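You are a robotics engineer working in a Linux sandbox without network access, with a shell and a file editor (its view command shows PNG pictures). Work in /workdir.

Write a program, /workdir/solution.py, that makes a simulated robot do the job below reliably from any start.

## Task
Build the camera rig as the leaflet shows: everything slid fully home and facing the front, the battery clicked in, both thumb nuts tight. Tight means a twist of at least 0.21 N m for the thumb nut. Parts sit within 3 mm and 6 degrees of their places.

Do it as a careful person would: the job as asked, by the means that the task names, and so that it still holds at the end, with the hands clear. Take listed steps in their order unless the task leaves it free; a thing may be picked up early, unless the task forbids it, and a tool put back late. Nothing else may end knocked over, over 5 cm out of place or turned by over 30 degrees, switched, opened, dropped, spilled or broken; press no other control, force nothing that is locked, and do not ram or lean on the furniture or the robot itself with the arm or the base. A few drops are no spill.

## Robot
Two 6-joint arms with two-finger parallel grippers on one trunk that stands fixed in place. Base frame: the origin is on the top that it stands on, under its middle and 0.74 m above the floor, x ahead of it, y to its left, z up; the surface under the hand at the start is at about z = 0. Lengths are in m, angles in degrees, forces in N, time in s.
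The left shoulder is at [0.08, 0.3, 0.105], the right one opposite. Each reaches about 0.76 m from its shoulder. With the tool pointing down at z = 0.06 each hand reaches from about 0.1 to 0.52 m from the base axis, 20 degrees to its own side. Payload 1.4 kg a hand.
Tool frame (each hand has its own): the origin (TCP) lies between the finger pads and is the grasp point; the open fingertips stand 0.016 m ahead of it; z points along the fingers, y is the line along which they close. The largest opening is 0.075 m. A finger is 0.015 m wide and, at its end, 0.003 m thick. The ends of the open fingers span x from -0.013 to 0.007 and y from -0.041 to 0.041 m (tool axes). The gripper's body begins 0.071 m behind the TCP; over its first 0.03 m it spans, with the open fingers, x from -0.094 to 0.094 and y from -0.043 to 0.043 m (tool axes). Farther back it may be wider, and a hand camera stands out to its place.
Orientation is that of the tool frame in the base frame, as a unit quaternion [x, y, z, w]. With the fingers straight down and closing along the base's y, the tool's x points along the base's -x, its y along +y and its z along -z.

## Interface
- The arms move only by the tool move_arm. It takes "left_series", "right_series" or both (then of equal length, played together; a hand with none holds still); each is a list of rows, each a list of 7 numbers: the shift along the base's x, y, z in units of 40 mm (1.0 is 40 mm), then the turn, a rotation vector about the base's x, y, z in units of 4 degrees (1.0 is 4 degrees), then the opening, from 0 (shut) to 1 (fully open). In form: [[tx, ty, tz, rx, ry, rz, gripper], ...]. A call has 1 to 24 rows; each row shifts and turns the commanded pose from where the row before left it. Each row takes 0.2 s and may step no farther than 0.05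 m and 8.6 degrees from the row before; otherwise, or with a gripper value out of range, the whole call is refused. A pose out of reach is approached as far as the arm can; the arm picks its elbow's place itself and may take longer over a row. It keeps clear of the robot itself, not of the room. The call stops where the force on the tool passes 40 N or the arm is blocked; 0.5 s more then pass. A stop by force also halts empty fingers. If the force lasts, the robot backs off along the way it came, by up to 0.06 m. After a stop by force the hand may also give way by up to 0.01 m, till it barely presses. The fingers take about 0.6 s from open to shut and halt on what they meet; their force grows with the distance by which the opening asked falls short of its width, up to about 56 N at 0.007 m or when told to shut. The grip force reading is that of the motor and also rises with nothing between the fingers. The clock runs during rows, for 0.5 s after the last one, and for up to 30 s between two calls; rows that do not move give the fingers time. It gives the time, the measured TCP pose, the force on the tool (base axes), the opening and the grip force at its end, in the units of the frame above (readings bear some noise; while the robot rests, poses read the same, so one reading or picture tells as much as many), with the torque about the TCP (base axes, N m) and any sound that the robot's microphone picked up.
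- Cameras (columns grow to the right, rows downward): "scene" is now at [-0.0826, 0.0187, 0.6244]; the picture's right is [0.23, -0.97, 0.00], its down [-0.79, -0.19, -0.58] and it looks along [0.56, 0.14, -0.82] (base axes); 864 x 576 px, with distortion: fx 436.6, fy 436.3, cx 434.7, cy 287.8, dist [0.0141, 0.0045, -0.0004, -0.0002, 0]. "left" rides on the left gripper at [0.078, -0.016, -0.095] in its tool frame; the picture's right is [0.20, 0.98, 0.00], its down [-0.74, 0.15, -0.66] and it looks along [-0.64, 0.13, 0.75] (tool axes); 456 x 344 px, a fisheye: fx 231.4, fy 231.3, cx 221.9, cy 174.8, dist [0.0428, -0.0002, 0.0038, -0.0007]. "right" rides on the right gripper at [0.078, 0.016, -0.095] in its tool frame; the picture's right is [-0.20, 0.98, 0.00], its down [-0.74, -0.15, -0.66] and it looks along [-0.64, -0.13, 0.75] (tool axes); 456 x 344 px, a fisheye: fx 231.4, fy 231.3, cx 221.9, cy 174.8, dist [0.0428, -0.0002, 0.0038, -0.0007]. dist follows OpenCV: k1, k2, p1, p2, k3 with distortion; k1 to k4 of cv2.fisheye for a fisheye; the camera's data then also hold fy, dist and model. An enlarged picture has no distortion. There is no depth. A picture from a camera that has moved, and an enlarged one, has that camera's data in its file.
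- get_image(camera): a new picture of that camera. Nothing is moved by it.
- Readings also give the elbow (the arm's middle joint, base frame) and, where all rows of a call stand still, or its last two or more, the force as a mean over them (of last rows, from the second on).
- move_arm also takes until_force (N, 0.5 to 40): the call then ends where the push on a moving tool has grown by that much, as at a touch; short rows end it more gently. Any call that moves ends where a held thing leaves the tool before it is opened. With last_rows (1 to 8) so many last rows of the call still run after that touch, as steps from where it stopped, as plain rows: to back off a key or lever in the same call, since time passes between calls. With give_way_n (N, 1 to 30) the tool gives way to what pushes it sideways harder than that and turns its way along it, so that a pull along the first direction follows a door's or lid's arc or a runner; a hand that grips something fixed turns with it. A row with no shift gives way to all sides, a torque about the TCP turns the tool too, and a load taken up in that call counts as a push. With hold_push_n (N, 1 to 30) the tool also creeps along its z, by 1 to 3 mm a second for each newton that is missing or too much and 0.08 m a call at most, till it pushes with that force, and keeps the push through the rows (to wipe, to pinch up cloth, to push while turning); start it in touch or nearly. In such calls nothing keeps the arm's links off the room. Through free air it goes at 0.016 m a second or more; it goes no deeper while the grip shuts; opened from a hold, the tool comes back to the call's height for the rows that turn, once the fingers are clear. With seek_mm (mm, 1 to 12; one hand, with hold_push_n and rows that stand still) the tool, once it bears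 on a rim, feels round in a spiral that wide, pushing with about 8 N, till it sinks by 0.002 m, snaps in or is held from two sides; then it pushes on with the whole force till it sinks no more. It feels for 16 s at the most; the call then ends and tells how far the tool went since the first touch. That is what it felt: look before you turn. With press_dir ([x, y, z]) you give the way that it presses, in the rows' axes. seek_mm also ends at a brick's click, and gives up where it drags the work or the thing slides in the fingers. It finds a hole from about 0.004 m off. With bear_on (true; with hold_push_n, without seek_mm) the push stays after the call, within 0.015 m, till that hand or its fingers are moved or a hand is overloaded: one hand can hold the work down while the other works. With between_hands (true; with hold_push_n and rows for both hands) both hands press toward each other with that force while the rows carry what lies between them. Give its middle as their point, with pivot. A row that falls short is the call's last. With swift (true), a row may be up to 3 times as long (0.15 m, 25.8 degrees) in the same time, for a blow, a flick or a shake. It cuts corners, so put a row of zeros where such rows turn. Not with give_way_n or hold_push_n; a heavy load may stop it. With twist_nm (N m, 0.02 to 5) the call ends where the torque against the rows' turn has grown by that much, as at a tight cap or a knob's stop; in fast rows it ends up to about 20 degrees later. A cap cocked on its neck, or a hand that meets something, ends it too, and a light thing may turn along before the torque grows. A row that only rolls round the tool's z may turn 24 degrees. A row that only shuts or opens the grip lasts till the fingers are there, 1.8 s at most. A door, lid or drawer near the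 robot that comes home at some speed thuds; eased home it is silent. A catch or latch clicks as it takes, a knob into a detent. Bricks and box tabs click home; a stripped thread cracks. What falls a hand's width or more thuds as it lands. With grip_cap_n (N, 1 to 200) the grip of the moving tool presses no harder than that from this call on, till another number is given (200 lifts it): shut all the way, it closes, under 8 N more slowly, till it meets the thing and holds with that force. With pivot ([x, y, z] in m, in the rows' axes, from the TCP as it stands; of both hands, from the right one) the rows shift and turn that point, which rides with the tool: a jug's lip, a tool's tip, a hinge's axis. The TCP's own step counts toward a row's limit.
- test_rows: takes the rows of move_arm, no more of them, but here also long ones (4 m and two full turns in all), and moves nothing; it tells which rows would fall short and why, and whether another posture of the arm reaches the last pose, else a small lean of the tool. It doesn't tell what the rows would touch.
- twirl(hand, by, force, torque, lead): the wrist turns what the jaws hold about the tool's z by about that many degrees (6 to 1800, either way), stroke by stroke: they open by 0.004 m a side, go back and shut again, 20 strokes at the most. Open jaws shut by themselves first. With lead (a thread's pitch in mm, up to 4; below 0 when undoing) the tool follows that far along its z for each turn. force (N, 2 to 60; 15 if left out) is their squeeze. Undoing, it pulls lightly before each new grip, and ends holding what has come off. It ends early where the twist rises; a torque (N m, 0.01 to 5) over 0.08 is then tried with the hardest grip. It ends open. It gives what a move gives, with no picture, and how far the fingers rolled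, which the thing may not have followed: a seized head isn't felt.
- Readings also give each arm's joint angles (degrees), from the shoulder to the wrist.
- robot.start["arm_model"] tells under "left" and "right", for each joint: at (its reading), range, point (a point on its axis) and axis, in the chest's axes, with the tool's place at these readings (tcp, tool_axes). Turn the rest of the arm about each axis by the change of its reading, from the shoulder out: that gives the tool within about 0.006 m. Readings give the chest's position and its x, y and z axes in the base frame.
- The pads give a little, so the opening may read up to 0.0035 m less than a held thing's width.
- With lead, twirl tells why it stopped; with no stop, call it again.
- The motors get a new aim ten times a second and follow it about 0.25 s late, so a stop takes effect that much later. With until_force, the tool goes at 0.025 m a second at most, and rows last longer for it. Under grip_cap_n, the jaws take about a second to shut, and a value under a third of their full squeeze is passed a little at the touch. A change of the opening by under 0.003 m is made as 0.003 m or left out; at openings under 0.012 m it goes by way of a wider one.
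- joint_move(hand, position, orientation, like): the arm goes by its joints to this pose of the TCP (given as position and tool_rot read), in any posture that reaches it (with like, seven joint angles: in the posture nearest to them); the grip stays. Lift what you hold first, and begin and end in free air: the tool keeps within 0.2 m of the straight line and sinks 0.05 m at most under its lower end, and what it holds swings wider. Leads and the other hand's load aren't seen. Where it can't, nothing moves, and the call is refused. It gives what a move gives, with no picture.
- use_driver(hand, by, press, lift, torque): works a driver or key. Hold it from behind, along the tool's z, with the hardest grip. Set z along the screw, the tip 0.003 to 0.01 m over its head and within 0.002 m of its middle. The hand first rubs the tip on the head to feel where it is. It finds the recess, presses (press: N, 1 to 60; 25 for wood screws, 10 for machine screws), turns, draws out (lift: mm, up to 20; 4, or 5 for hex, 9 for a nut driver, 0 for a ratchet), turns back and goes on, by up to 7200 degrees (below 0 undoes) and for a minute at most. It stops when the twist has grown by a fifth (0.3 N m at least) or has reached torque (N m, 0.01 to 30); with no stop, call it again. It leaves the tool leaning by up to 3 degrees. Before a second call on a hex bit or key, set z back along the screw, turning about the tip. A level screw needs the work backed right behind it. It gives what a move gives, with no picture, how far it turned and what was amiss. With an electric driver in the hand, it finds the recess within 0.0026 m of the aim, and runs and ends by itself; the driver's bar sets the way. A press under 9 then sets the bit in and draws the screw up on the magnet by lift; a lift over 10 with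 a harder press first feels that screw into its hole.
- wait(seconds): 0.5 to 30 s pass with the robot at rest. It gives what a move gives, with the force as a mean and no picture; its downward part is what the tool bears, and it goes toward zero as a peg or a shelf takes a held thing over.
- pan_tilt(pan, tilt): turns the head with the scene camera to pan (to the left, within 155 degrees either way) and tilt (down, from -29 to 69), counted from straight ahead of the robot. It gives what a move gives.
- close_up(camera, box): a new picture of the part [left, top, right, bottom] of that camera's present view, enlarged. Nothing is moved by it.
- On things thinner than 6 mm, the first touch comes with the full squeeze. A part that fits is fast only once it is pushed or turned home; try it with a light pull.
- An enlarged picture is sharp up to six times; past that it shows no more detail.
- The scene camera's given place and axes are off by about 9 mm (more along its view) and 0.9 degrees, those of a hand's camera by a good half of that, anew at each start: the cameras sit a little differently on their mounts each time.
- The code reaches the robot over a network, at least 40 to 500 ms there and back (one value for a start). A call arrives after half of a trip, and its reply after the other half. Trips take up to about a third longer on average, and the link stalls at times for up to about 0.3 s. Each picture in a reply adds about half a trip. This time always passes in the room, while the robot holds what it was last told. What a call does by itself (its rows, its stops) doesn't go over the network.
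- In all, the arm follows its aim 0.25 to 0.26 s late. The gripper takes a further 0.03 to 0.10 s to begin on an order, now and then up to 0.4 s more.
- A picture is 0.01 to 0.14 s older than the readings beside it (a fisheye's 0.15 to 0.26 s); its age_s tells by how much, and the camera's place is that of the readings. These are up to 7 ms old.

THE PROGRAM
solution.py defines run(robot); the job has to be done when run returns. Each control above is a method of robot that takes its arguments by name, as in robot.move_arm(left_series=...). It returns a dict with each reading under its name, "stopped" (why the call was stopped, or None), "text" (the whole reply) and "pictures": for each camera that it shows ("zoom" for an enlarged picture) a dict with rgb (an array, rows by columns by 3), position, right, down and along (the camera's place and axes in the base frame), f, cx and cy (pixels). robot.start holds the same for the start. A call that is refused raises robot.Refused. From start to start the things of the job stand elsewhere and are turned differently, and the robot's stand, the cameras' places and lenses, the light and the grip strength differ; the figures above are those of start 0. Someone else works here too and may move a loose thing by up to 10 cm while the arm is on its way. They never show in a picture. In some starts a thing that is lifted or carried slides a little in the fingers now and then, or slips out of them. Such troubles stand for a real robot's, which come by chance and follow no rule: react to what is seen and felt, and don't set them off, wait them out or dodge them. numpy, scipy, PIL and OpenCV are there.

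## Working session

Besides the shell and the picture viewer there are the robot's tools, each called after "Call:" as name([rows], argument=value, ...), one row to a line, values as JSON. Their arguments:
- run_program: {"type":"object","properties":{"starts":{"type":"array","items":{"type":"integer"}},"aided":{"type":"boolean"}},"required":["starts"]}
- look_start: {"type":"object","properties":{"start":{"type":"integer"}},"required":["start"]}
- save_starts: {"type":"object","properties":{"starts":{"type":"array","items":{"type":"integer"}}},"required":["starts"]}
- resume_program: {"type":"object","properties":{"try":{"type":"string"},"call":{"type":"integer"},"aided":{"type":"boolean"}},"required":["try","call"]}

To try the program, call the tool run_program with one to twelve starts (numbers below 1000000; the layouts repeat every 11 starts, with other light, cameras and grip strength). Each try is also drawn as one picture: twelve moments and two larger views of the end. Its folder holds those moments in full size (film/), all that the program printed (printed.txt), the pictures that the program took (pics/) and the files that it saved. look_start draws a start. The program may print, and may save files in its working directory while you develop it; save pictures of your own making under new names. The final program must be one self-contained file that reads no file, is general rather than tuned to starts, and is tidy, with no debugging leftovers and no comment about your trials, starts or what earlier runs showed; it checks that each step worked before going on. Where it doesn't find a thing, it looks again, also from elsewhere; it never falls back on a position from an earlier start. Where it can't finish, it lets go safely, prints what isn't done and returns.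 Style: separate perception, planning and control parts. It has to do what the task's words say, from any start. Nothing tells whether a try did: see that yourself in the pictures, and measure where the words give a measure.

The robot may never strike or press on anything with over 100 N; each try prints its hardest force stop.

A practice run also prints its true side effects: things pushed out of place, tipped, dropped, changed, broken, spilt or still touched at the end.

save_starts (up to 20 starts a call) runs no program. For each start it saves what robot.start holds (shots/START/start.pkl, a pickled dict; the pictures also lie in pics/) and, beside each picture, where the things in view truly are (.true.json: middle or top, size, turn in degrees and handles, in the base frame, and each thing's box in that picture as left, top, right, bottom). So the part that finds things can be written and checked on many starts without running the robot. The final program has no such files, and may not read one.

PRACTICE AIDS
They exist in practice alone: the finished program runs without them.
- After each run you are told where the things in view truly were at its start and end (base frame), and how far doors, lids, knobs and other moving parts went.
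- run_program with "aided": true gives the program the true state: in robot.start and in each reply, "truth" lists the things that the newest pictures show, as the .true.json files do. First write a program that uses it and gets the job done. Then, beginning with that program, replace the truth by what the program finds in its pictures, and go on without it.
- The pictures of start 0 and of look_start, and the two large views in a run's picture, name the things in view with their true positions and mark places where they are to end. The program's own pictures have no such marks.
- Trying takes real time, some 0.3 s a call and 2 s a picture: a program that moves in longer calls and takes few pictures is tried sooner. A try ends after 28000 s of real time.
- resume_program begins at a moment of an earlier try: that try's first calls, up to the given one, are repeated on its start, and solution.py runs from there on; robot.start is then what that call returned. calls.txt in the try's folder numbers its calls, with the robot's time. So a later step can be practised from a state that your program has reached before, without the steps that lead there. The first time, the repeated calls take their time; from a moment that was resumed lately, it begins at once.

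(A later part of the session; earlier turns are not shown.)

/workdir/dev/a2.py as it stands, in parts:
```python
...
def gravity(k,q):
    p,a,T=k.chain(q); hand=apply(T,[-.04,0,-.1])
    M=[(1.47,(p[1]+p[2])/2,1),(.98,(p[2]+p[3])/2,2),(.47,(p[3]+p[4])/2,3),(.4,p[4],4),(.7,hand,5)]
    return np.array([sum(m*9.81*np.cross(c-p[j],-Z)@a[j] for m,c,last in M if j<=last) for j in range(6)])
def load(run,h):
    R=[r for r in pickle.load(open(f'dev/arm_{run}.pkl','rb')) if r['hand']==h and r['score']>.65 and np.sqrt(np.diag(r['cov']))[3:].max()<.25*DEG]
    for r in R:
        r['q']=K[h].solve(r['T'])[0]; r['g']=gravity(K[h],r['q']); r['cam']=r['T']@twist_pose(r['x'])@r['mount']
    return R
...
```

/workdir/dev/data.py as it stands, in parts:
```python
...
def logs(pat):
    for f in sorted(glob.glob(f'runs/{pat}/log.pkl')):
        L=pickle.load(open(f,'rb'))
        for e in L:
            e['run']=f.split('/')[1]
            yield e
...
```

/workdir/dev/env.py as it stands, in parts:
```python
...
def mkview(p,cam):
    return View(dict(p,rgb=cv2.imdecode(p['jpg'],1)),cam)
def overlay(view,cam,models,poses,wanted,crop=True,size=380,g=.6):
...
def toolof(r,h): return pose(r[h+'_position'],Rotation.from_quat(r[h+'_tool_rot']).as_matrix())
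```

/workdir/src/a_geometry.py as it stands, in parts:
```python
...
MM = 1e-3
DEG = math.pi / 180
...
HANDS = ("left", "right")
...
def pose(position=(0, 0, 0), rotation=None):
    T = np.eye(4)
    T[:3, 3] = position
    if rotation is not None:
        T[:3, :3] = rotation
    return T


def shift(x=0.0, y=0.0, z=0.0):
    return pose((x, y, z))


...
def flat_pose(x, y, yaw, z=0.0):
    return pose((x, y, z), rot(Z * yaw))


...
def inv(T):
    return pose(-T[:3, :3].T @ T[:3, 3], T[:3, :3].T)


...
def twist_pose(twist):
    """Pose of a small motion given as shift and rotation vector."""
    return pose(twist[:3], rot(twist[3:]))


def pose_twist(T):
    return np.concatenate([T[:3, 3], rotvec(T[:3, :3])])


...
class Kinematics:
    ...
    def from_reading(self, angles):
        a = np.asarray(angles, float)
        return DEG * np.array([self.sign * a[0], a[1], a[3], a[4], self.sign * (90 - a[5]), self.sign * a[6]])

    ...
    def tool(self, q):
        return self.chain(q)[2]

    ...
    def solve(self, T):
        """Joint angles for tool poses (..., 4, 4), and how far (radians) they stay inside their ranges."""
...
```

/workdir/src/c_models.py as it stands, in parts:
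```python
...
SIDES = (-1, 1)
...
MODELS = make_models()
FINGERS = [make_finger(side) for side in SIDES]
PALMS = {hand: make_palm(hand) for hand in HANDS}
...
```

```bash
cd /workdir; cat > dev/a6.py <<'E'
__name__='x'; exec(open('dev/a2.py').read())
h='left'; k=K[h]; stand=flat_pose(.434,.107,-89*DEG)
for run in sys.argv[1:]:
    E=list(logs(run)); mount=inv(toolof(E[0]['read'],h))@mkview(E[0]['pic'][h],h).given; x=np.zeros(6); R=[]
    if run.endswith('12'): mount=mount@twist_pose(np.r_[-.0042,.0033,-.0022,0,0,0])
    for i,e in enumerate(E[1:]):
        v=mkview(e['pic']['zoom'],h); T=toolof(e['read'],h)
        def place(x):
            Tt=T@twist_pose(x); return [Tt@mount],[stand,Tt,Tt@shift(y=-.0375),Tt@shift(y=.0375)]
        f=Fit([v],[MODELS['stand'],PALMS[h]]+FINGERS,[0],place,np.diag([.012]*3+[.05]*3)**2,x).run(spread=None if i==0 else np.diag([.001]*3+[.005]*3)**2,searches=4 if i==0 else 1,spacing=3); x=f.x
        R.append(dict(tag=e['tag'],T=T,Tt=T@twist_pose(x),cmd=e['cmd'][h],score=f.score,qr=k.from_reading(e['read'][h+'_joint angles'])))
        if i==0: cv2.imwrite('out/a.png',overlay(v,T@twist_pose(x)@mount,[MODELS['stand']],[stand],[0],crop=False,size=800,g=1)); print(np.sqrt(np.diag(f.covariance))*1e3,f.score)
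    pickle.dump(R,open(f'dev/fine_{run}.pkl','wb'))
E
python3 dev/a6.py 010_start23 & python3 dev/a6.py 010_start12; wait
cat > dev/a7.py <<'E'
__name__='x'; exec(open('dev/a2.py').read())
k=K['left']; R=pickle.load(open('dev/fine_010_start12.pkl','rb')); q0=R[0]['cmd']; T0=k.tool(q0)
qt=np.array([k.solve(r['Tt'])[0] for r in R]); qr=np.array([k.solve(r['T'])[0] for r in R]); off=(qt-qr).mean(0)
po=np.mean([r['Tt'][:3,3]-r['T'][:3,3] for r in R],0)
np.set_printoptions(formatter={'float':lambda x:f'{x:5.1f}'})
for r,a,b in zip(R,qr,qt):
    c=r['tag'][1] if r['tag'][0]=='oneway' else r['cmd']
    print(r['tag'][0][0],'c',(k.tool(c)[:3,3]-T0[:3,3])*1e3,'r',(r['T'][:3,3]-T0[:3,3])*1e3,'t',(r['Tt'][:3,3]-po-T0[:3,3])*1e3,'r-c',(a-c)/DEG*10,'t-r',(b-off-a)/DEG*10)
E
python3 dev/a7.py | tr -s ' '
```

```text
[0.24 0.24 0.35 2.99 3.54 1.16] 1.17144471488479
[0.23 0.22 0.33 2.94 3.39 1.16] 1.1495801322612027
a c [ 0.0 0.0 0.0] r [ 0.8 0.9 7.4] t [ 1.1 1.8 7.8] r-c [ 3.6 -6.4 -7.0 6.5 -5.3 1.9] t-r [ 1.4 -0.7 0.1 0.1 -0.5 0.3]
s c [ 1.0 0.0 0.0] r [ 0.7 1.0 5.9] t [ 1.1 1.7 6.3] r-c [ 2.8 -6.3 -4.5 6.3 -4.5 1.1] t-r [ 1.6 -0.4 -0.1 -0.2 -1.3 0.6]
s c [ 2.0 0.0 -0.0] r [ 0.7 1.2 4.8] t [ 1.1 1.6 5.0] r-c [ 2.7 -6.2 -2.8 7.0 -5.2 0.6] t-r [ 0.7 -0.3 0.1 -0.6 0.1 0.4]
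s c [ 3.0 0.0 -0.0] r [ 1.1 1.3 3.5] t [ 1.2 1.7 3.7] r-c [ 2.1 -6.1 -0.4 5.9 -4.2 0.1] t-r [ 0.8 -0.9 1.0 -1.0 -1.0 0.5]
s c [ 4.0 0.0 -0.0] r [ 0.8 1.1 1.6] t [ 1.2 1.5 1.6] r-c [ 0.9 -4.7 1.2 6.9 -3.6 -1.3] t-r [ 1.1 -1.0 1.7 -2.4 -0.9 1.0]
s c [ 5.0 -0.0 -0.0] r [ 1.5 1.3 0.3] t [ 1.3 1.5 1.1] r-c [ 0.9 -5.3 4.9 3.8 -3.6 -1.2] t-r [ 0.4 -0.9 -0.6 1.2 -0.7 0.3]
s c [ 6.0 -0.0 0.0] r [ 1.6 0.9 -0.3] t [ 1.8 1.3 -0.6] r-c [ -0.1 -5.6 6.2 3.8 -3.7 -1.2] t-r [ 0.8 0.0 0.8 -0.8 -0.4 -0.2]
s c [ 5.0 -0.0 -0.0] r [ 1.8 1.2 -0.4] t [ 1.8 1.2 -0.5] r-c [ 0.7 -3.3 3.5 4.5 -2.8 -1.4] t-r [ 0.6 -0.4 0.9 -1.0 -1.5 0.5]
s c [ 4.0 0.0 -0.0] r [ 1.7 0.9 -0.3] t [ 1.9 1.1 -0.4] r-c [ 0.9 -1.3 0.8 5.2 -2.9 -1.1] t-r [ 1.0 -0.1 0.4 -0.7 -1.5 0.8]
s c [ 3.0 0.0 -0.0] r [ 1.7 0.9 -0.3] t [ 2.0 1.1 -0.5] r-c [ 1.6 0.7 -1.6 5.6 -3.2 -0.5] t-r [ 1.1 -0.4 1.2 -1.7 -1.7 1.0]
s c [ 2.0 0.0 -0.0] r [ 1.6 0.7 -0.2] t [ 2.0 1.1 -0.5] r-c [ 2.5 2.3 -3.8 5.8 -5.0 1.2] t-r [ 0.9 0.2 0.6 -1.0 -0.3 -0.1]
s c [ 1.0 0.0 0.0] r [ 1.4 0.5 -0.2] t [ 2.0 1.1 -0.6] r-c [ 2.8 4.0 -5.9 6.1 -5.1 1.4] t-r [ 1.5 -0.1 1.2 -1.8 -1.1 0.8]
s c [ 0.0 0.0 0.0] r [ 1.3 0.3 -0.3] t [ 1.7 0.9 -0.6] r-c [ 3.2 6.0 -8.1 6.3 -5.3 1.8] t-r [ 1.3 0.1 0.6 -0.9 -0.6 0.4]
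s c [ -1.0 -0.0 -0.0] r [ 1.2 0.3 -0.3] t [ 1.6 0.9 -0.6] r-c [ 3.9 7.7 -10.2 6.6 -5.7 2.4] t-r [ 1.3 0.0 0.8 -1.2 -0.8 0.6]
s c [ -2.0 0.0 -0.0] r [ -0.1 1.0 -2.2] t [ 0.2 1.6 -2.4] r-c [ 5.2 9.7 -9.3 7.1 -7.6 4.1] t-r [ 0.4 -0.2 0.8 -0.8 1.3 -0.8]
s c [ -3.0 0.0 -0.0] r [ -1.5 0.7 -2.1] t [ -1.2 1.2 -2.4] r-c [ 4.5 9.2 -8.9 7.3 -7.3 3.4] t-r [ 0.5 0.1 0.4 -0.3 1.0 -0.7]
s c [ -4.0 0.0 -0.0] r [ -2.2 1.2 -2.4] t [ -2.0 1.6 -2.3] r-c [ 5.5 9.3 -8.3 6.5 -7.7 4.3] t-r [ 0.4 0.7 -1.4 1.5 0.8 -0.9]
s c [ -3.0 0.0 -0.0] r [ -2.1 1.0 -2.6] t [ -1.7 1.4 -2.5] r-c [ 4.3 6.7 -4.3 3.8 -6.8 3.6] t-r [ 0.8 1.3 -2.2 2.2 -0.1 -0.6]
s c [ -2.0 0.0 -0.0] r [ -2.1 0.9 -2.6] t [ -1.9 1.3 -2.5] r-c [ 3.6 6.0 -3.9 5.5 -6.8 2.6] t-r [ 0.5 -0.1 -0.1 0.2 0.6 -0.4]
s c [ -1.0 -0.0 -0.0] r [ -2.1 0.9 -2.6] t [ -1.9 1.3 -2.6] r-c [ 2.9 4.1 -1.5 5.1 -6.5 2.0] t-r [ 0.3 -0.4 0.5 -0.3 0.8 -0.4]
s c [ 0.0 0.0 0.0] r [ -2.1 1.0 -2.6] t [ -1.9 1.3 -2.5] r-c [ 2.2 2.1 0.9 4.7 -6.2 1.4] t-r [ 0.1 -0.1 0.0 -0.0 0.9 -0.6]
s c [ -0.0 1.0 -0.0] r [ -2.0 1.2 -2.6] t [ -1.9 1.3 -2.6] r-c [ 1.0 2.0 1.4 3.1 -5.3 0.6] t-r [ 0.1 1.0 -1.7 1.8 0.2 -0.8]
s c [ -0.0 2.0 -0.0] r [ -1.7 1.6 -2.2] t [ -2.0 1.3 -2.6] r-c [ 0.1 4.6 -3.1 6.8 -3.8 -1.3] t-r [ -0.4 -0.7 1.8 -1.6 -0.3 -0.3]
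s c [ -0.0 3.0 -0.0] r [ -1.2 2.4 -2.6] t [ -1.9 1.3 -2.7] r-c [ 0.0 4.9 -2.3 4.6 -3.2 -2.4] t-r [ -1.8 0.1 -0.1 0.3 -0.2 -0.5]
s c [ -0.0 4.0 -0.0] r [ -1.1 2.7 -2.6] t [ -1.8 1.4 -2.7] r-c [ -0.9 5.8 -3.4 4.9 -2.7 -3.2] t-r [ -2.2 0.2 -0.2 0.4 0.0 -0.2]
s c [ -0.0 5.0 0.0] r [ -1.1 2.8 -2.6] t [ -1.9 1.5 -2.7] r-c [ -2.2 6.8 -4.6 5.2 -2.4 -3.2] t-r [ -2.2 -0.1 0.1 0.3 0.4 -1.3]
s c [ -0.0 6.0 -0.0] r [ -1.3 3.5 -2.7] t [ -1.9 2.4 -2.6] r-c [ -3.3 7.0 -4.8 5.6 -0.8 -3.9] t-r [ -1.5 -0.1 -0.2 0.5 -0.7 -0.3]
s c [ -0.0 5.0 0.0] r [ -1.3 3.5 -2.7] t [ -1.9 2.5 -2.7] r-c [ -1.8 6.0 -3.5 5.2 -1.5 -2.7] t-r [ -1.4 -0.1 -0.1 0.3 -0.8 -0.2]
s c [ -0.0 4.0 -0.0] r [ -1.3 3.4 -2.7] t [ -1.8 2.5 -2.6] r-c [ -0.6 5.1 -2.4 4.9 -2.1 -1.6] t-r [ -1.1 -0.3 0.0 0.2 -1.0 0.1]
s c [ -0.0 3.0 -0.0] r [ -1.9 2.5 -2.7] t [ -1.8 2.5 -2.5] r-c [ -0.4 3.3 -0.0 3.7 -3.5 -0.4] t-r [ 0.2 0.7 -1.7 1.7 -0.3 -0.0]
s c [ -0.0 2.0 -0.0] r [ -1.9 2.3 -2.6] t [ -1.8 2.5 -2.4] r-c [ 0.7 2.4 0.8 3.6 -4.1 0.6] t-r [ 0.3 0.9 -1.9 2.1 -0.0 -0.1]
s c [ -0.0 1.0 -0.0] r [ -2.0 2.2 -2.5] t [ -1.7 2.5 -2.4] r-c [ 1.9 1.3 2.0 3.5 -4.6 1.7] t-r [ 0.5 0.7 -1.3 1.2 -0.2 0.2]
s c [ 0.0 0.0 0.0] r [ -2.0 1.6 -2.3] t [ -1.7 2.4 -2.4] r-c [ 2.4 0.8 2.2 3.8 -4.9 2.2] t-r [ 1.3 0.0 -0.1 0.4 -0.6 0.6]
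s c [ -0.0 -1.0 0.0] r [ -2.5 1.2 -2.4] t [ -2.0 1.6 -2.3] r-c [ 3.4 -1.1 4.8 2.6 -6.4 2.8] t-r [ 0.8 0.8 -1.3 0.9 0.3 -0.6]
s c [ -0.0 -2.0 -0.0] r [ -2.5 0.3 -2.2] t [ -2.2 1.1 -2.2] r-c [ 3.5 -1.3 4.6 3.0 -6.5 2.9] t-r [ 1.2 -0.1 0.1 0.3 0.0 -0.4]
s c [ -0.0 -3.0 -0.0] r [ -2.5 0.2 -2.2] t [ -2.3 1.0 -2.2] r-c [ 4.6 -3.2 7.2 1.1 -6.6 3.9] t-r [ 1.3 0.2 -0.6 1.1 -0.1 -0.4]
s c [ -0.0 -4.0 -0.0] r [ -2.8 -1.4 -1.4] t [ -2.4 -0.8 -1.4] r-c [ 4.0 -3.6 6.0 2.4 -7.4 3.2] t-r [ 0.9 0.4 -0.7 0.6 0.6 -0.8]
s c [ -0.0 -3.0 -0.0] r [ -2.7 -1.3 -1.3] t [ -2.4 -0.9 -1.3] r-c [ 2.9 -2.5 4.4 3.0 -6.6 1.1] t-r [ 0.5 0.3 -0.5 0.3 0.6 0.1]
s c [ -0.0 -2.0 -0.0] r [ -2.0 -0.7 -1.2] t [ -2.3 -0.9 -1.3] r-c [ 2.9 -0.7 2.0 3.6 -6.6 1.1] t-r [ -0.8 -0.6 1.0 -0.7 1.0 -0.8]
s c [ -0.0 -1.0 0.0] r [ -1.7 -0.0 -1.2] t [ -2.2 -0.9 -1.2] r-c [ 2.0 -0.4 1.9 2.8 -4.2 -1.5] t-r [ -1.1 0.4 -0.7 1.0 -0.9 0.5]
s c [ 0.0 0.0 0.0] r [ -1.7 0.2 -1.2] t [ -2.2 -0.8 -1.1] r-c [ 0.9 0.4 0.8 3.2 -4.0 -1.4] t-r [ -1.4 0.8 -1.4 1.5 -0.4 -0.2]
s c [ -0.0 -0.0 1.0] r [ -1.7 -0.0 -1.1] t [ -2.2 -0.8 -1.1] r-c [ 0.6 0.8 2.4 1.2 -3.8 -1.7] t-r [ -1.1 0.2 -0.3 0.5 -0.3 0.0]
s c [ -0.0 -0.0 2.0] r [ -1.6 0.2 -1.0] t [ -2.0 -0.8 -1.1] r-c [ 1.5 0.6 4.8 -1.4 -5.3 -1.1] t-r [ -1.8 0.5 -0.4 0.3 0.9 -0.1]
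s c [ -0.0 -0.0 3.0] r [ -1.5 0.2 -0.8] t [ -1.9 -0.7 -1.0] r-c [ 1.5 0.9 6.2 -3.2 -5.3 -1.1] t-r [ -1.4 1.0 -1.2 1.1 0.1 0.0]
s c [ -0.0 -0.0 4.0] r [ -1.7 -0.0 -0.5] t [ -1.9 -0.7 -0.6] r-c [ 1.1 0.8 7.9 -4.7 -5.1 -1.4] t-r [ -1.5 0.7 -0.7 0.5 0.9 -0.1]
s c [ -0.0 -0.0 5.0] r [ -0.7 -0.4 1.8] t [ -0.9 -1.2 1.7] r-c [ 1.0 1.1 5.2 -4.4 -4.3 -1.3] t-r [ -0.9 0.6 -0.7 0.2 -0.8 0.6]
s c [ -0.0 0.0 6.0] r [ -0.8 -0.1 1.9] t [ -1.2 -1.1 1.8] r-c [ 1.0 2.0 5.8 -4.5 -3.6 -1.2] t-r [ -1.0 0.0 0.3 -0.7 -1.1 0.2]
s c [ -0.0 -0.0 5.0] r [ -0.7 -0.0 1.9] t [ -1.2 -1.1 1.9] r-c [ 1.2 1.9 3.6 -2.2 -3.7 -1.0] t-r [ -1.3 -0.0 0.0 -0.4 -0.8 -0.2]
s c [ -0.0 -0.0 4.0] r [ -0.6 0.3 2.1] t [ -1.1 -0.9 1.9] r-c [ 1.7 1.6 1.3 0.4 -4.0 -0.6] t-r [ -1.4 -0.5 1.5 -2.2 -1.2 0.3]
s c [ -0.0 -0.0 3.0] r [ -0.8 -0.2 2.0] t [ -1.1 -1.0 1.9] r-c [ 1.2 0.4 1.1 0.4 -4.4 -1.1] t-r [ -1.2 1.2 -1.6 1.4 -0.2 0.4]
s c [ -0.0 -0.0 2.0] r [ -0.9 -0.2 2.0] t [ -1.1 -1.0 1.9] r-c [ 1.3 1.0 -2.2 4.2 -5.1 -0.1] t-r [ -1.2 0.3 -0.0 -0.4 0.5 -0.7]
s c [ -0.0 -0.0 1.0] r [ -1.3 -0.1 0.9] t [ -1.7 -0.7 0.9] r-c [ 0.8 1.4 -2.9 5.9 -4.2 -0.4] t-r [ -0.8 -0.4 0.7 -0.7 -0.1 -0.5]
s c [ 0.0 0.0 0.0] r [ -1.4 0.2 0.4] t [ -1.6 -0.6 0.3] r-c [ 0.4 0.2 -2.3 5.8 -2.3 -1.4] t-r [ -0.4 0.3 -0.2 -0.3 -2.1 0.7]
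s c [ 0.0 -0.0 -1.0] r [ -1.0 0.1 -0.7] t [ -1.6 -0.7 -0.9] r-c [ 1.1 0.7 -2.6 5.2 -3.7 -1.1] t-r [ -1.2 -0.7 1.4 -1.1 -0.4 0.2]
s c [ -0.0 -0.0 -2.0] r [ -1.2 -0.2 -0.7] t [ -1.6 -0.6 -1.0] r-c [ 1.0 0.2 -4.2 7.0 -5.0 -0.3] t-r [ -1.0 -0.3 1.0 -0.7 0.5 -0.4]
s c [ -0.0 0.0 -3.0] r [ -1.1 0.3 -1.6] t [ -1.4 -0.7 -1.7] r-c [ 1.6 -1.1 -2.5 5.5 -4.7 -0.7] t-r [ -1.6 1.3 -1.7 1.3 0.4 -0.2]
s c [ 0.0 -0.0 -4.0] r [ -0.8 -0.5 -2.7] t [ -1.0 -0.9 -2.6] r-c [ 0.5 -0.8 -2.2 3.7 -4.1 -0.3] t-r [ -0.5 0.3 -0.6 0.7 -0.2 -0.6]
s c [ -0.0 0.0 -3.0] r [ -0.7 -0.1 -2.8] t [ -1.2 -0.9 -2.6] r-c [ 1.2 -0.9 0.3 1.1 -4.1 -0.8] t-r [ -1.5 0.7 -1.6 1.9 0.6 -0.6]
s c [ -0.0 -0.0 -2.0] r [ -0.7 0.2 -3.0] t [ -1.1 -0.8 -2.7] r-c [ 1.6 -0.9 3.2 -1.7 -4.3 -0.4] t-r [ -1.6 0.8 -2.0 2.0 0.2 -0.5]
s c [ 0.0 -0.0 -1.0] r [ -1.0 -0.3 -2.9] t [ -1.1 -0.8 -2.7] r-c [ 0.7 -0.8 5.0 -3.6 -4.1 -0.1] t-r [ -0.5 0.9 -1.9 1.8 -0.2 -0.8]
s c [ 0.0 0.0 0.0] r [ -0.8 -0.0 -2.9] t [ -1.0 -0.8 -2.6] r-c [ 1.2 -0.6 7.0 -5.9 -4.1 -0.7] t-r [ -1.2 1.4 -2.8 2.7 0.1 -0.4]
d c [ 0.5 1.2 0.5] r [ 0.5 1.5 -0.1] t [ 0.9 1.7 -0.1] r-c [ 1.3 1.8 -1.6 2.1 -2.7 0.8] t-r [ 0.4 -0.1 0.5 -1.3 0.2 0.3]
d c [ -2.0 1.4 0.7] r [ -1.9 0.9 0.1] t [ -2.0 0.5 0.2] r-c [ 0.2 1.8 -1.4 0.9 -1.8 -0.1] t-r [ -0.3 -0.7 0.9 -1.3 -1.1 1.2]
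d c [ -0.8 0.9 0.5] r [ -2.0 2.1 -2.6] t [ -2.5 1.3 -2.4] r-c [ 1.5 0.5 5.3 -1.8 -2.1 0.9] t-r [ -1.9 0.5 -1.3 1.5 1.2 -0.3]
d c [ 0.4 0.0 0.8] r [ -1.3 0.9 -0.5] t [ -1.6 0.6 -0.3] r-c [ 0.2 -2.5 5.6 -1.4 -1.0 1.3] t-r [ -0.6 0.4 -1.3 1.8 0.0 -0.8]
d c [ -1.1 -0.2 -0.7] r [ -1.7 -0.4 -2.0] t [ -1.9 -1.2 -2.2] r-c [ -0.4 0.7 1.5 -0.5 -0.5 -0.3] t-r [ -0.9 0.0 0.6 -1.1 -0.7 0.8]
d c [ 0.9 0.1 -0.4] r [ 2.1 0.2 -0.7] t [ 2.1 0.6 -0.7] r-c [ 2.0 1.2 -0.6 -1.9 -3.0 1.6] t-r [ 0.4 -0.2 0.4 0.0 0.0 0.5]
d c [ -1.2 -0.4 0.0] r [ -0.8 -0.4 -1.7] t [ -0.5 0.1 -1.7] r-c [ 0.8 3.6 -1.5 0.8 -1.4 0.3] t-r [ 0.8 0.3 -0.4 0.4 0.2 0.2]
d c [ -0.4 1.9 1.5] r [ -1.6 2.7 -0.5] t [ -1.7 2.9 -0.7] r-c [ 0.3 1.2 1.8 1.4 -1.0 2.3] t-r [ 0.1 -0.2 0.8 -0.3 0.4 -0.7]
d c [ -4.1 -2.8 -0.3] r [ -4.0 -3.6 0.8] t [ -3.9 -3.7 0.9] r-c [ -0.7 -0.8 -0.9 -0.1 -0.3 -0.5] t-r [ 0.2 1.5 -2.5 2.2 -0.3 -0.2]
d c [ -0.6 0.3 0.3] r [ -1.7 0.7 0.5] t [ -2.3 -0.6 0.8] r-c [ 0.7 -0.4 -0.6 3.4 -2.7 1.4] t-r [ -2.4 0.2 -1.0 0.9 1.1 -0.8]
d c [ 3.2 -1.7 -0.6] r [ 3.5 -1.6 -0.0] t [ 3.4 -2.0 -0.0] r-c [ 0.6 2.0 -4.3 3.9 -1.5 2.8] t-r [ -0.5 -0.4 1.0 -1.3 0.4 -0.8]
d c [ 3.1 1.0 1.0] r [ 3.5 1.0 0.4] t [ 3.8 1.6 0.3] r-c [ 1.2 2.0 -1.6 0.8 -2.3 0.8] t-r [ 0.9 -1.3 2.5 -2.6 0.4 -0.6]
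d c [ -0.8 -2.5 0.3] r [ -0.6 -2.6 0.6] t [ -1.1 -3.7 0.7] r-c [ 0.3 1.9 -3.6 3.4 -1.1 1.3] t-r [ -1.3 0.1 -0.1 -0.1 -0.7 -0.1]
d c [ 0.2 -1.8 -1.0] r [ 0.5 -3.0 -0.4] t [ 0.2 -3.5 -0.6] r-c [ -1.1 0.2 -1.1 -0.8 -0.1 -0.8] t-r [ -0.2 0.3 0.1 -0.1 -1.4 1.2]
o c [ -0.1 -1.4 -0.1] r [ -0.8 -3.4 -0.6] t [ -0.4 -2.4 -0.5] r-c [ -2.4 2.0 -1.9 1.5 -0.6 -2.4] t-r [ 1.3 0.0 -0.2 0.3 0.6 0.0]
o c [ 0.1 0.1 -0.8] r [ 1.9 -1.7 -0.4] t [ 2.5 -0.6 -0.5] r-c [ -0.5 2.1 -2.3 -3.2 -0.8 -1.3] t-r [ 1.4 -1.1 2.2 -2.6 0.7 1.2]
o c [ 0.9 1.3 0.5] r [ 1.6 0.3 -0.6] t [ 2.1 1.4 -0.6] r-c [ -0.6 1.0 1.7 -4.5 -0.1 -1.5] t-r [ 0.8 -0.5 0.9 -0.8 2.1 0.7]
o c [ -1.2 1.1 -0.8] r [ -1.3 1.0 -2.2] t [ -0.9 2.1 -2.0] r-c [ -0.4 2.0 0.2 -0.2 0.6 -0.1] t-r [ 1.1 -0.6 0.5 -0.1 1.2 -0.3]
o c [ 1.3 -1.6 1.4] r [ 2.3 -2.3 1.1] t [ 2.9 -1.1 1.0] r-c [ 0.1 4.1 -5.0 2.6 -0.7 0.1] t-r [ 1.5 -0.4 1.0 -1.1 1.1 0.6]
o c [ -0.0 -1.9 -0.5] r [ 0.6 -2.8 -0.6] t [ 1.0 -1.5 -0.5] r-c [ 0.0 3.5 -4.6 2.7 -1.2 -2.6] t-r [ 1.5 -1.5 2.1 -1.7 0.9 0.8]
o c [ 0.1 0.4 -1.5] r [ 0.2 -0.5 -2.7] t [ 0.7 0.6 -2.6] r-c [ -1.6 2.3 -0.4 -0.8 1.5 -1.0] t-r [ 1.7 -0.7 1.0 -0.9 0.3 0.0]
o c [ -1.7 0.3 -0.7] r [ -1.6 0.1 -1.6] t [ -1.3 1.0 -1.4] r-c [ 0.4 0.7 1.1 -1.5 -1.3 -0.8] t-r [ 0.7 0.1 -0.6 1.1 1.4 0.3]
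o c [ 0.4 1.1 -2.5] r [ 1.0 0.4 -3.7] t [ 1.5 1.5 -3.5] r-c [ -0.4 2.8 -0.8 -1.3 0.5 -2.4] t-r [ 0.9 -1.2 1.6 -1.6 2.1 0.5]
o c [ 0.4 1.8 -0.4] r [ 0.6 1.1 -1.5] t [ 1.1 2.1 -1.3] r-c [ -1.9 1.8 0.2 -1.5 2.5 1.3] t-r [ 1.7 -0.9 1.1 -1.1 -0.3 1.0]
o c [ -1.2 1.1 0.4] r [ -1.1 -0.7 -1.6] t [ -1.1 0.1 -1.2] r-c [ -1.3 2.4 1.5 -3.9 -1.8 -1.5] t-r [ 0.4 -0.4 -0.7 1.6 1.7 -0.8]
o c [ 1.3 -0.5 -2.2] r [ 1.0 -1.2 -3.5] t [ 1.5 0.0 -3.4] r-c [ -1.9 2.5 -0.8 0.9 2.1 -0.1] t-r [ 1.9 -0.7 0.8 -0.6 -0.2 0.6]
o c [ -0.2 -0.7 1.2] r [ 1.1 -1.7 0.2] t [ 1.5 -0.6 0.2] r-c [ -0.5 3.3 -1.8 -1.9 0.3 -0.2] t-r [ 1.4 -0.6 1.1 -0.9 0.9 -0.1]
o c [ 0.3 -2.4 -1.8] r [ 1.4 -2.5 -3.1] t [ 1.7 -1.3 -3.3] r-c [ -0.4 5.1 -4.2 2.2 3.0 -0.9] t-r [ 1.5 -1.2 2.3 -1.7 0.4 1.1]
```

```bash
cd /workdir; cat > dev/a8.py <<'E'
__name__='x'; exec(open('dev/a2.py').read())
MT=pickle.load(open('dev/mounts.pkl','rb')); i=0
for run in ('008_start12','008_start14','008_start15','008_start17'):
  for h in HANDS:
    L=list(logs(run)); S0=L[0]; m0=inv(toolof(S0['read'],h))@mkview(S0['pic'][h],h).given
    e=[e for e in L if e['tag'][:2]==('ownz',h)][0]; v=mkview(e['pic']['zoom'],h)
    f=Fit([v],FINGERS,[0,1],lambda x:([shift(z=5)@m0@twist_pose(x)],[shift(0,s*.0375,5) for s in SIDES]),np.diag([.005,.005,.007,.004,.004,.004])**2).run(searches=3); mount=m0@twist_pose(f.x)
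    R=load(run,h); k=K[h]; Q=np.array([r['q'] for r in R]); G=np.array([r['g'] for r in R])
    def true(x,Q,G):
        return pose(k.base)@twist_pose(x[6:12])@pose(-k.base)@k.tool(Q+x[12:18]+G*x[18:24])
    def res(x): return np.array([pose_twist(inv(t)@r['cam']@inv(mount@twist_pose(x[:6]))) for t,r in zip(true(x,Q,G),R)])
    pr=np.r_[[.0007]*3,[.005]*3,[.01]*3,[.01]*3,[.03]*6,[.001]*3,[.01]*3]
    s=least_squares(lambda x:np.r_[(res(x)/([.001]*3+[.004]*3)).ravel(),x/pr],np.zeros(24),loss='soft_l1',x_scale=pr); x=s.x; e=res(x)
    T0=toolof(S0['read'],h); q0=k.solve(T0)[0]; E0=true(x,q0,gravity(k,q0))
    print(run[4:],h[0],len(R),'rms',1.25*np.abs(e).mean(0)/([MM]*3+[DEG]*3),'mount',f.x[:3]*1e3,x[3:6]/DEG,'\n   base',x[6:9]*1e3,x[9:12]/DEG,'off',x[12:18]/DEG,'flex',x[18:]/DEG,'start err',(E0[:3,3]-T0[:3,3])*1e3)
E
python3 dev/a8.py
```

```text
start12 l 50 rms [0.86 1.01 0.67 0.26 0.22 0.22] mount [-4.04  3.46 -1.06] [0.45 0.1  0.37] 
   base [-5.26 -2.39  0.73] [-0.11 -1.39  0.02] off [ 0.22  0.54  0.3  -2.08 -0.14  1.06] flex [ 0.    0.06 -0.    0.44  1.19 -0.05] start err [-0.17 -0.37  0.49]
start12 r 17 rms [0.65 1.05 0.67 0.19 0.18 0.2 ] mount [ -7.84   2.61 -15.58] [-0.04 -0.11 -0.33] 
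   base [ 7.48  0.51 -1.26] [-0.3  -0.68  0.01] off [ 0.11  0.01  0.42  1.26 -0.41  0.24] flex [ 0.    0.03 -0.    0.39  0.26  0.  ] start err [-0.66  0.81  0.86]
start14 l 40 rms [0.84 1.32 0.72 0.28 0.26 0.22] mount [-3.15 -4.12 -0.  ] [0.35 0.11 0.29] 
   base [-9.75 -0.86  1.61] [ 0.19 -0.81  0.01] off [ 0.08  0.01  0.18 -2.77 -0.31  1.71] flex [-0.    0.04  0.02  0.23  0.97  0.1 ] start err [-0.67 -0.44  1.09]
start14 r 17 rms [0.78 1.17 1.   0.24 0.23 0.21] mount [-4.56 -1.23  2.56] [0.47 0.09 0.19] 
   base [11.37 -2.3   5.84] [-0.22 -0.91  0.02] off [ 0.15  0.39  1.21  0.68 -0.04  1.63] flex [ 0.    0.03  0.06  0.58  0.48 -0.03] start err [ 0.37 -0.13  2.76]
start15 l 51 rms [1.11 1.33 0.84 0.22 0.35 0.26] mount [ 2.68 -2.1  -0.58] [-0.42 -0.1  -0.08] 
   base [12.55 -2.01  2.22] [-0.02 -0.29 -0.04] off [-0.36 -0.47  0.95  2.33  1.47 -0.23] flex [-0.    0.05 -0.03  0.63  1.76  0.03] start err [  1.85 -10.55   2.82]
start15 r 18 rms [0.66 0.93 0.67 0.13 0.11 0.12] mount [ 1.28 -3.14 -0.05] [ 0.26 -0.04 -0.42] 
   base [13.51  0.13 -0.34] [-0.13 -0.7  -0.01] off [-0.08 -0.15  0.4   2.71 -0.24  1.78] flex [0.   0.05 0.   0.48 0.55 0.02] start err [-0.68  0.44  3.08]
start17 l 45 rms [1.   1.02 0.92 0.19 0.28 0.21] mount [ 1.75 -8.74  3.05] [-0.04  0.04 -0.  ] 
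   base [11.31  3.88  1.7 ] [ 0.18 -1.38  0.02] off [ 0.15  0.8   0.7   1.53 -0.66 -3.73] flex [ 0.    0.04 -0.    0.63  1.5   0.05] start err [-0.17 -0.2   2.31]
start17 r 17 rms [0.75 1.06 0.91 0.18 0.21 0.16] mount [ 1.59 -2.53  6.02] [ 0.46 -0.13 -0.36] 
   base [10.16 -0.63  2.54] [ 0.48 -0.87 -0.  ] off [-0.02  0.45  0.59  1.6   0.49  2.83] flex [ 0.    0.06  0.01  0.41  1.1  -0.  ] start err [-0.46  1.74  1.5 ]
```

```bash
cd /workdir; ls; ls src dev; wc -l src/*.py; cat src/a_geometry.py
```

```text
dev
out
pics
runs
shots
solution.py
src
start0
dev:
a1.py
a2.py
a3.py
a4.py
a5.py
a6.py
a7.py
a8.py
arm_008_start12.pkl
arm_008_start14.pkl
arm_008_start15.pkl
arm_008_start17.pkl
cal1.pkl
cal1.py
data.py
e1.py
env.py
exp1.py
exp2.py
exp3.py
exp4.py
exp5.py
exp6.py
fine_010_start12.pkl
fine_010_start23.pkl
g1.py
k0.py
k1.py
k2.py
layouts.json
leaf.py
mini.py
mini2.py
mounts.pkl
obs.py
ov.py
par.json
rect.py
s1.py
s2.py
shapes.py
show.py
stitch.py
t1.py
t2.py
tune.py
v1.py
v2.py
v3.py
v4.py
v5.py
v6.py
v7.py

src:
a_geometry.py
b_solids.py
c_models.py
d_vision.py
g_paths.py
  186 src/a_geometry.py
  234 src/b_solids.py
  114 src/c_models.py
  239 src/d_vision.py
  138 src/g_paths.py
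  911 total
"""Builds the camera rig of the leaflet with a two-armed robot."""
import itertools
import math

import cv2
import numpy as np
from scipy import ndimage
from scipy.spatial import ConvexHull
from scipy.spatial.transform import Rotation

# =====================================================================================
# Geometry and kinematics
# =====================================================================================

MM = 1e-3
DEG = math.pi / 180
X, Y, Z = np.eye(3)
HANDS = ("left", "right")


def unit(v):
    v = np.asarray(v, float)
    return v / (np.linalg.norm(v, axis=-1, keepdims=True) + 1e-12)


def rot(vector):
    """Rotation matrix of a rotation vector."""
    return cv2.Rodrigues(np.asarray(vector, float).reshape(3, 1))[0]


def rotvec(matrix):
    return Rotation.from_matrix(matrix).as_rotvec()


def pose(position=(0, 0, 0), rotation=None):
    T = np.eye(4)
    T[:3, 3] = position
    if rotation is not None:
        T[:3, :3] = rotation
    return T


def shift(x=0.0, y=0.0, z=0.0):
    return pose((x, y, z))


def turn(axis, angle):
    return pose(rotation=rot(np.asarray(axis, float) * angle))


def flat_pose(x, y, yaw, z=0.0):
    return pose((x, y, z), rot(Z * yaw))


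def yaw_of(T):
    return math.atan2(T[1, 0], T[0, 0])


def inv(T):
    return pose(-T[:3, :3].T @ T[:3, 3], T[:3, :3].T)


def apply(T, points):
    return np.asarray(points, float) @ T[:3, :3].T + T[:3, 3]


def twist_pose(twist):
    """Pose of a small motion given as shift and rotation vector."""
    return pose(twist[:3], rot(twist[3:]))


def pose_twist(T):
    return np.concatenate([T[:3, 3], rotvec(T[:3, :3])])


def pose_gap(A, B):
    """Distance and angle between two poses."""
    return np.linalg.norm(A[:3, 3] - B[:3, 3]), np.linalg.norm(rotvec(A[:3, :3].T @ B[:3, :3]))


def blend(A, B, share):
    return pose(A[:3, 3] + share * (B[:3, 3] - A[:3, 3]),
                rot(share * rotvec(B[:3, :3] @ A[:3, :3].T)) @ A[:3, :3])


def wrap(angle):
    return (angle + math.pi) % (2 * math.pi) - math.pi


class Kinematics:
    """One arm. Its joints: swing, shoulder, elbow, wrist pitch, wrist yaw, roll (radians)."""

    UPPER = 0.264
    FORE = (0.245, 0.060)
    WRIST = 0.074
    TOOL = np.array([0.044, 0.0, 0.1663])
    SHOULDER_OUT = 0.02
    SHOULDER_HEIGHT = 0.105
    LIMB_RADII = np.array([0.05, 0.045, 0.05, 0.04, 0.04, 0.036])

    def __init__(self, hand, model):
        self.sign = -1.0 if hand == "left" else 1.0
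        self.base = np.array([model["point"][0][0], model["point"][0][1], 0.0])
        ends = [self.from_reading(end) for end in np.array(model["range"], float).T]
        self.low, self.high = np.minimum(*ends), np.maximum(*ends)

    def from_reading(self, angles):
        a = np.asarray(angles, float)
        return DEG * np.array([self.sign * a[0], a[1], a[3], a[4], self.sign * (90 - a[5]), self.sign * a[6]])

    def to_reading(self, q):
        a = np.asarray(q) / DEG
        return [self.sign * a[0], a[1], 0.0, a[2], a[3], 90 - self.sign * a[4], self.sign * a[5]]

    def chain(self, q):
        """Joint points (..., 6, 3), joint axes (..., 6, 3) and tool pose (..., 4, 4)."""
        q = np.asarray(q, float)
        c, s = np.cos(q[..., 0]), np.sin(q[..., 0])
        out = np.stack([c, s, 0 * c], -1)
        side = np.stack([-s, c, 0 * c], -1)
        up = np.zeros_like(out) + Z

        def pitched(angle):
            return np.sin(angle)[..., None] * out + np.cos(angle)[..., None] * up

        def mix(angle, a, b):
            return np.cos(angle)[..., None] * a + np.sin(angle)[..., None] * b

        fore = q[..., 1] + q[..., 2]
        hand = fore + q[..., 3]
        base = np.zeros_like(out) + self.base
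        shoulder = base + self.SHOULDER_OUT * out + self.SHOULDER_HEIGHT * up
        elbow = shoulder + self.UPPER * pitched(q[..., 1])
        wrist = elbow + self.FORE[0] * pitched(fore) + self.FORE[1] * pitched(fore - math.pi / 2)
        ahead, over = pitched(hand), pitched(hand - math.pi / 2)
        centre = wrist + self.WRIST * ahead
        z = mix(q[..., 4], ahead, side)
        across = mix(q[..., 4], side, -ahead)
        x, y = mix(q[..., 5], -over, across), mix(q[..., 5], across, over)
        T = np.zeros(q.shape[:-1] + (4, 4))
        T[..., :3, 0], T[..., :3, 1], T[..., :3, 2] = x, y, z
        T[..., :3, 3] = centre + self.TOOL[0] * x + self.TOOL[2] * z
        T[..., 3, 3] = 1
        return (np.stack([base, shoulder, elbow, wrist, centre, centre], -2),
                np.stack([up, side, side, side, over, z], -2), T)

    def tool(self, q):
        return self.chain(q)[2]

    def limbs(self, q):
        """The links as rods: their ends (..., 6, 2, 3). LIMB_RADII holds their radii."""
        points, axes, _ = self.chain(q)
        base, shoulder, elbow, wrist, centre = np.moveaxis(points[..., :5, :], -2, 0)
        length, rise = self.FORE
        across = (rise * (wrist - elbow) + length * np.cross(wrist - elbow, axes[..., 2, :])) / (length ** 2 + rise ** 2)
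        crank, housing = elbow + rise * across, centre + 0.06 * axes[..., 4, :]
        ends = (base, shoulder), (shoulder, elbow), (elbow, crank), (crank, wrist), (wrist, housing), (housing, centre)
        return np.stack([np.stack(pair, -2) for pair in ends], -3)

    def jacobian(self, q):
        """Shift of the TCP and turn of the tool, in base axes, per radian of each joint."""
        points, axes, T = self.chain(q)
        return np.vstack([np.cross(axes, T[:3, 3] - points).T, axes.T])

    def solve(self, T):
        """Joint angles for tool poses (..., 4, 4), and how far (radians) they stay inside their ranges."""
        x, z = T[..., :3, 0], T[..., :3, 2]
        centre = T[..., :3, 3] - self.TOOL[0] * x - self.TOOL[2] * z - self.base
        swing = np.arctan2(centre[..., 1], centre[..., 0])
        out = np.stack([np.cos(swing), np.sin(swing), 0 * swing], -1)
        side = np.stack([-np.sin(swing), np.cos(swing), 0 * swing], -1)
        yaw = np.arcsin(np.clip((z * side).sum(-1), -1, 1))
        hand = (np.arctan2((z * out).sum(-1), z[..., 2]) + math.pi / 4) % (2 * math.pi) - math.pi / 4
        ahead = np.sin(hand)[..., None] * out + np.cos(hand)[..., None] * Z
        over = np.cross(ahead, side)
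        roll = np.arctan2((x * np.cross(over, z)).sum(-1), -(x * over).sum(-1))
        wrist = centre - self.WRIST * ahead
        r, h = (wrist * out).sum(-1) - self.SHOULDER_OUT, wrist[..., 2] - self.SHOULDER_HEIGHT
        fore, crank = math.hypot(*self.FORE), math.atan2(self.FORE[1], self.FORE[0])
        cosine = (r * r + h * h - self.UPPER ** 2 - fore ** 2) / (2 * self.UPPER * fore)
        bend = np.arccos(np.clip(cosine, -1, 1))
        shoulder = np.arctan2(r, h) - np.arctan2(fore * np.sin(bend), self.UPPER + fore * np.cos(bend))
        elbow = bend + crank
        q = np.stack([swing, shoulder, elbow, wrap(hand - shoulder - elbow), yaw, roll], -1)
        room = np.minimum(q - self.low, self.high - q).min(-1)
        return q, np.minimum(room, np.where(cosine < 1, bend / 2.5, 1 - cosine))
```

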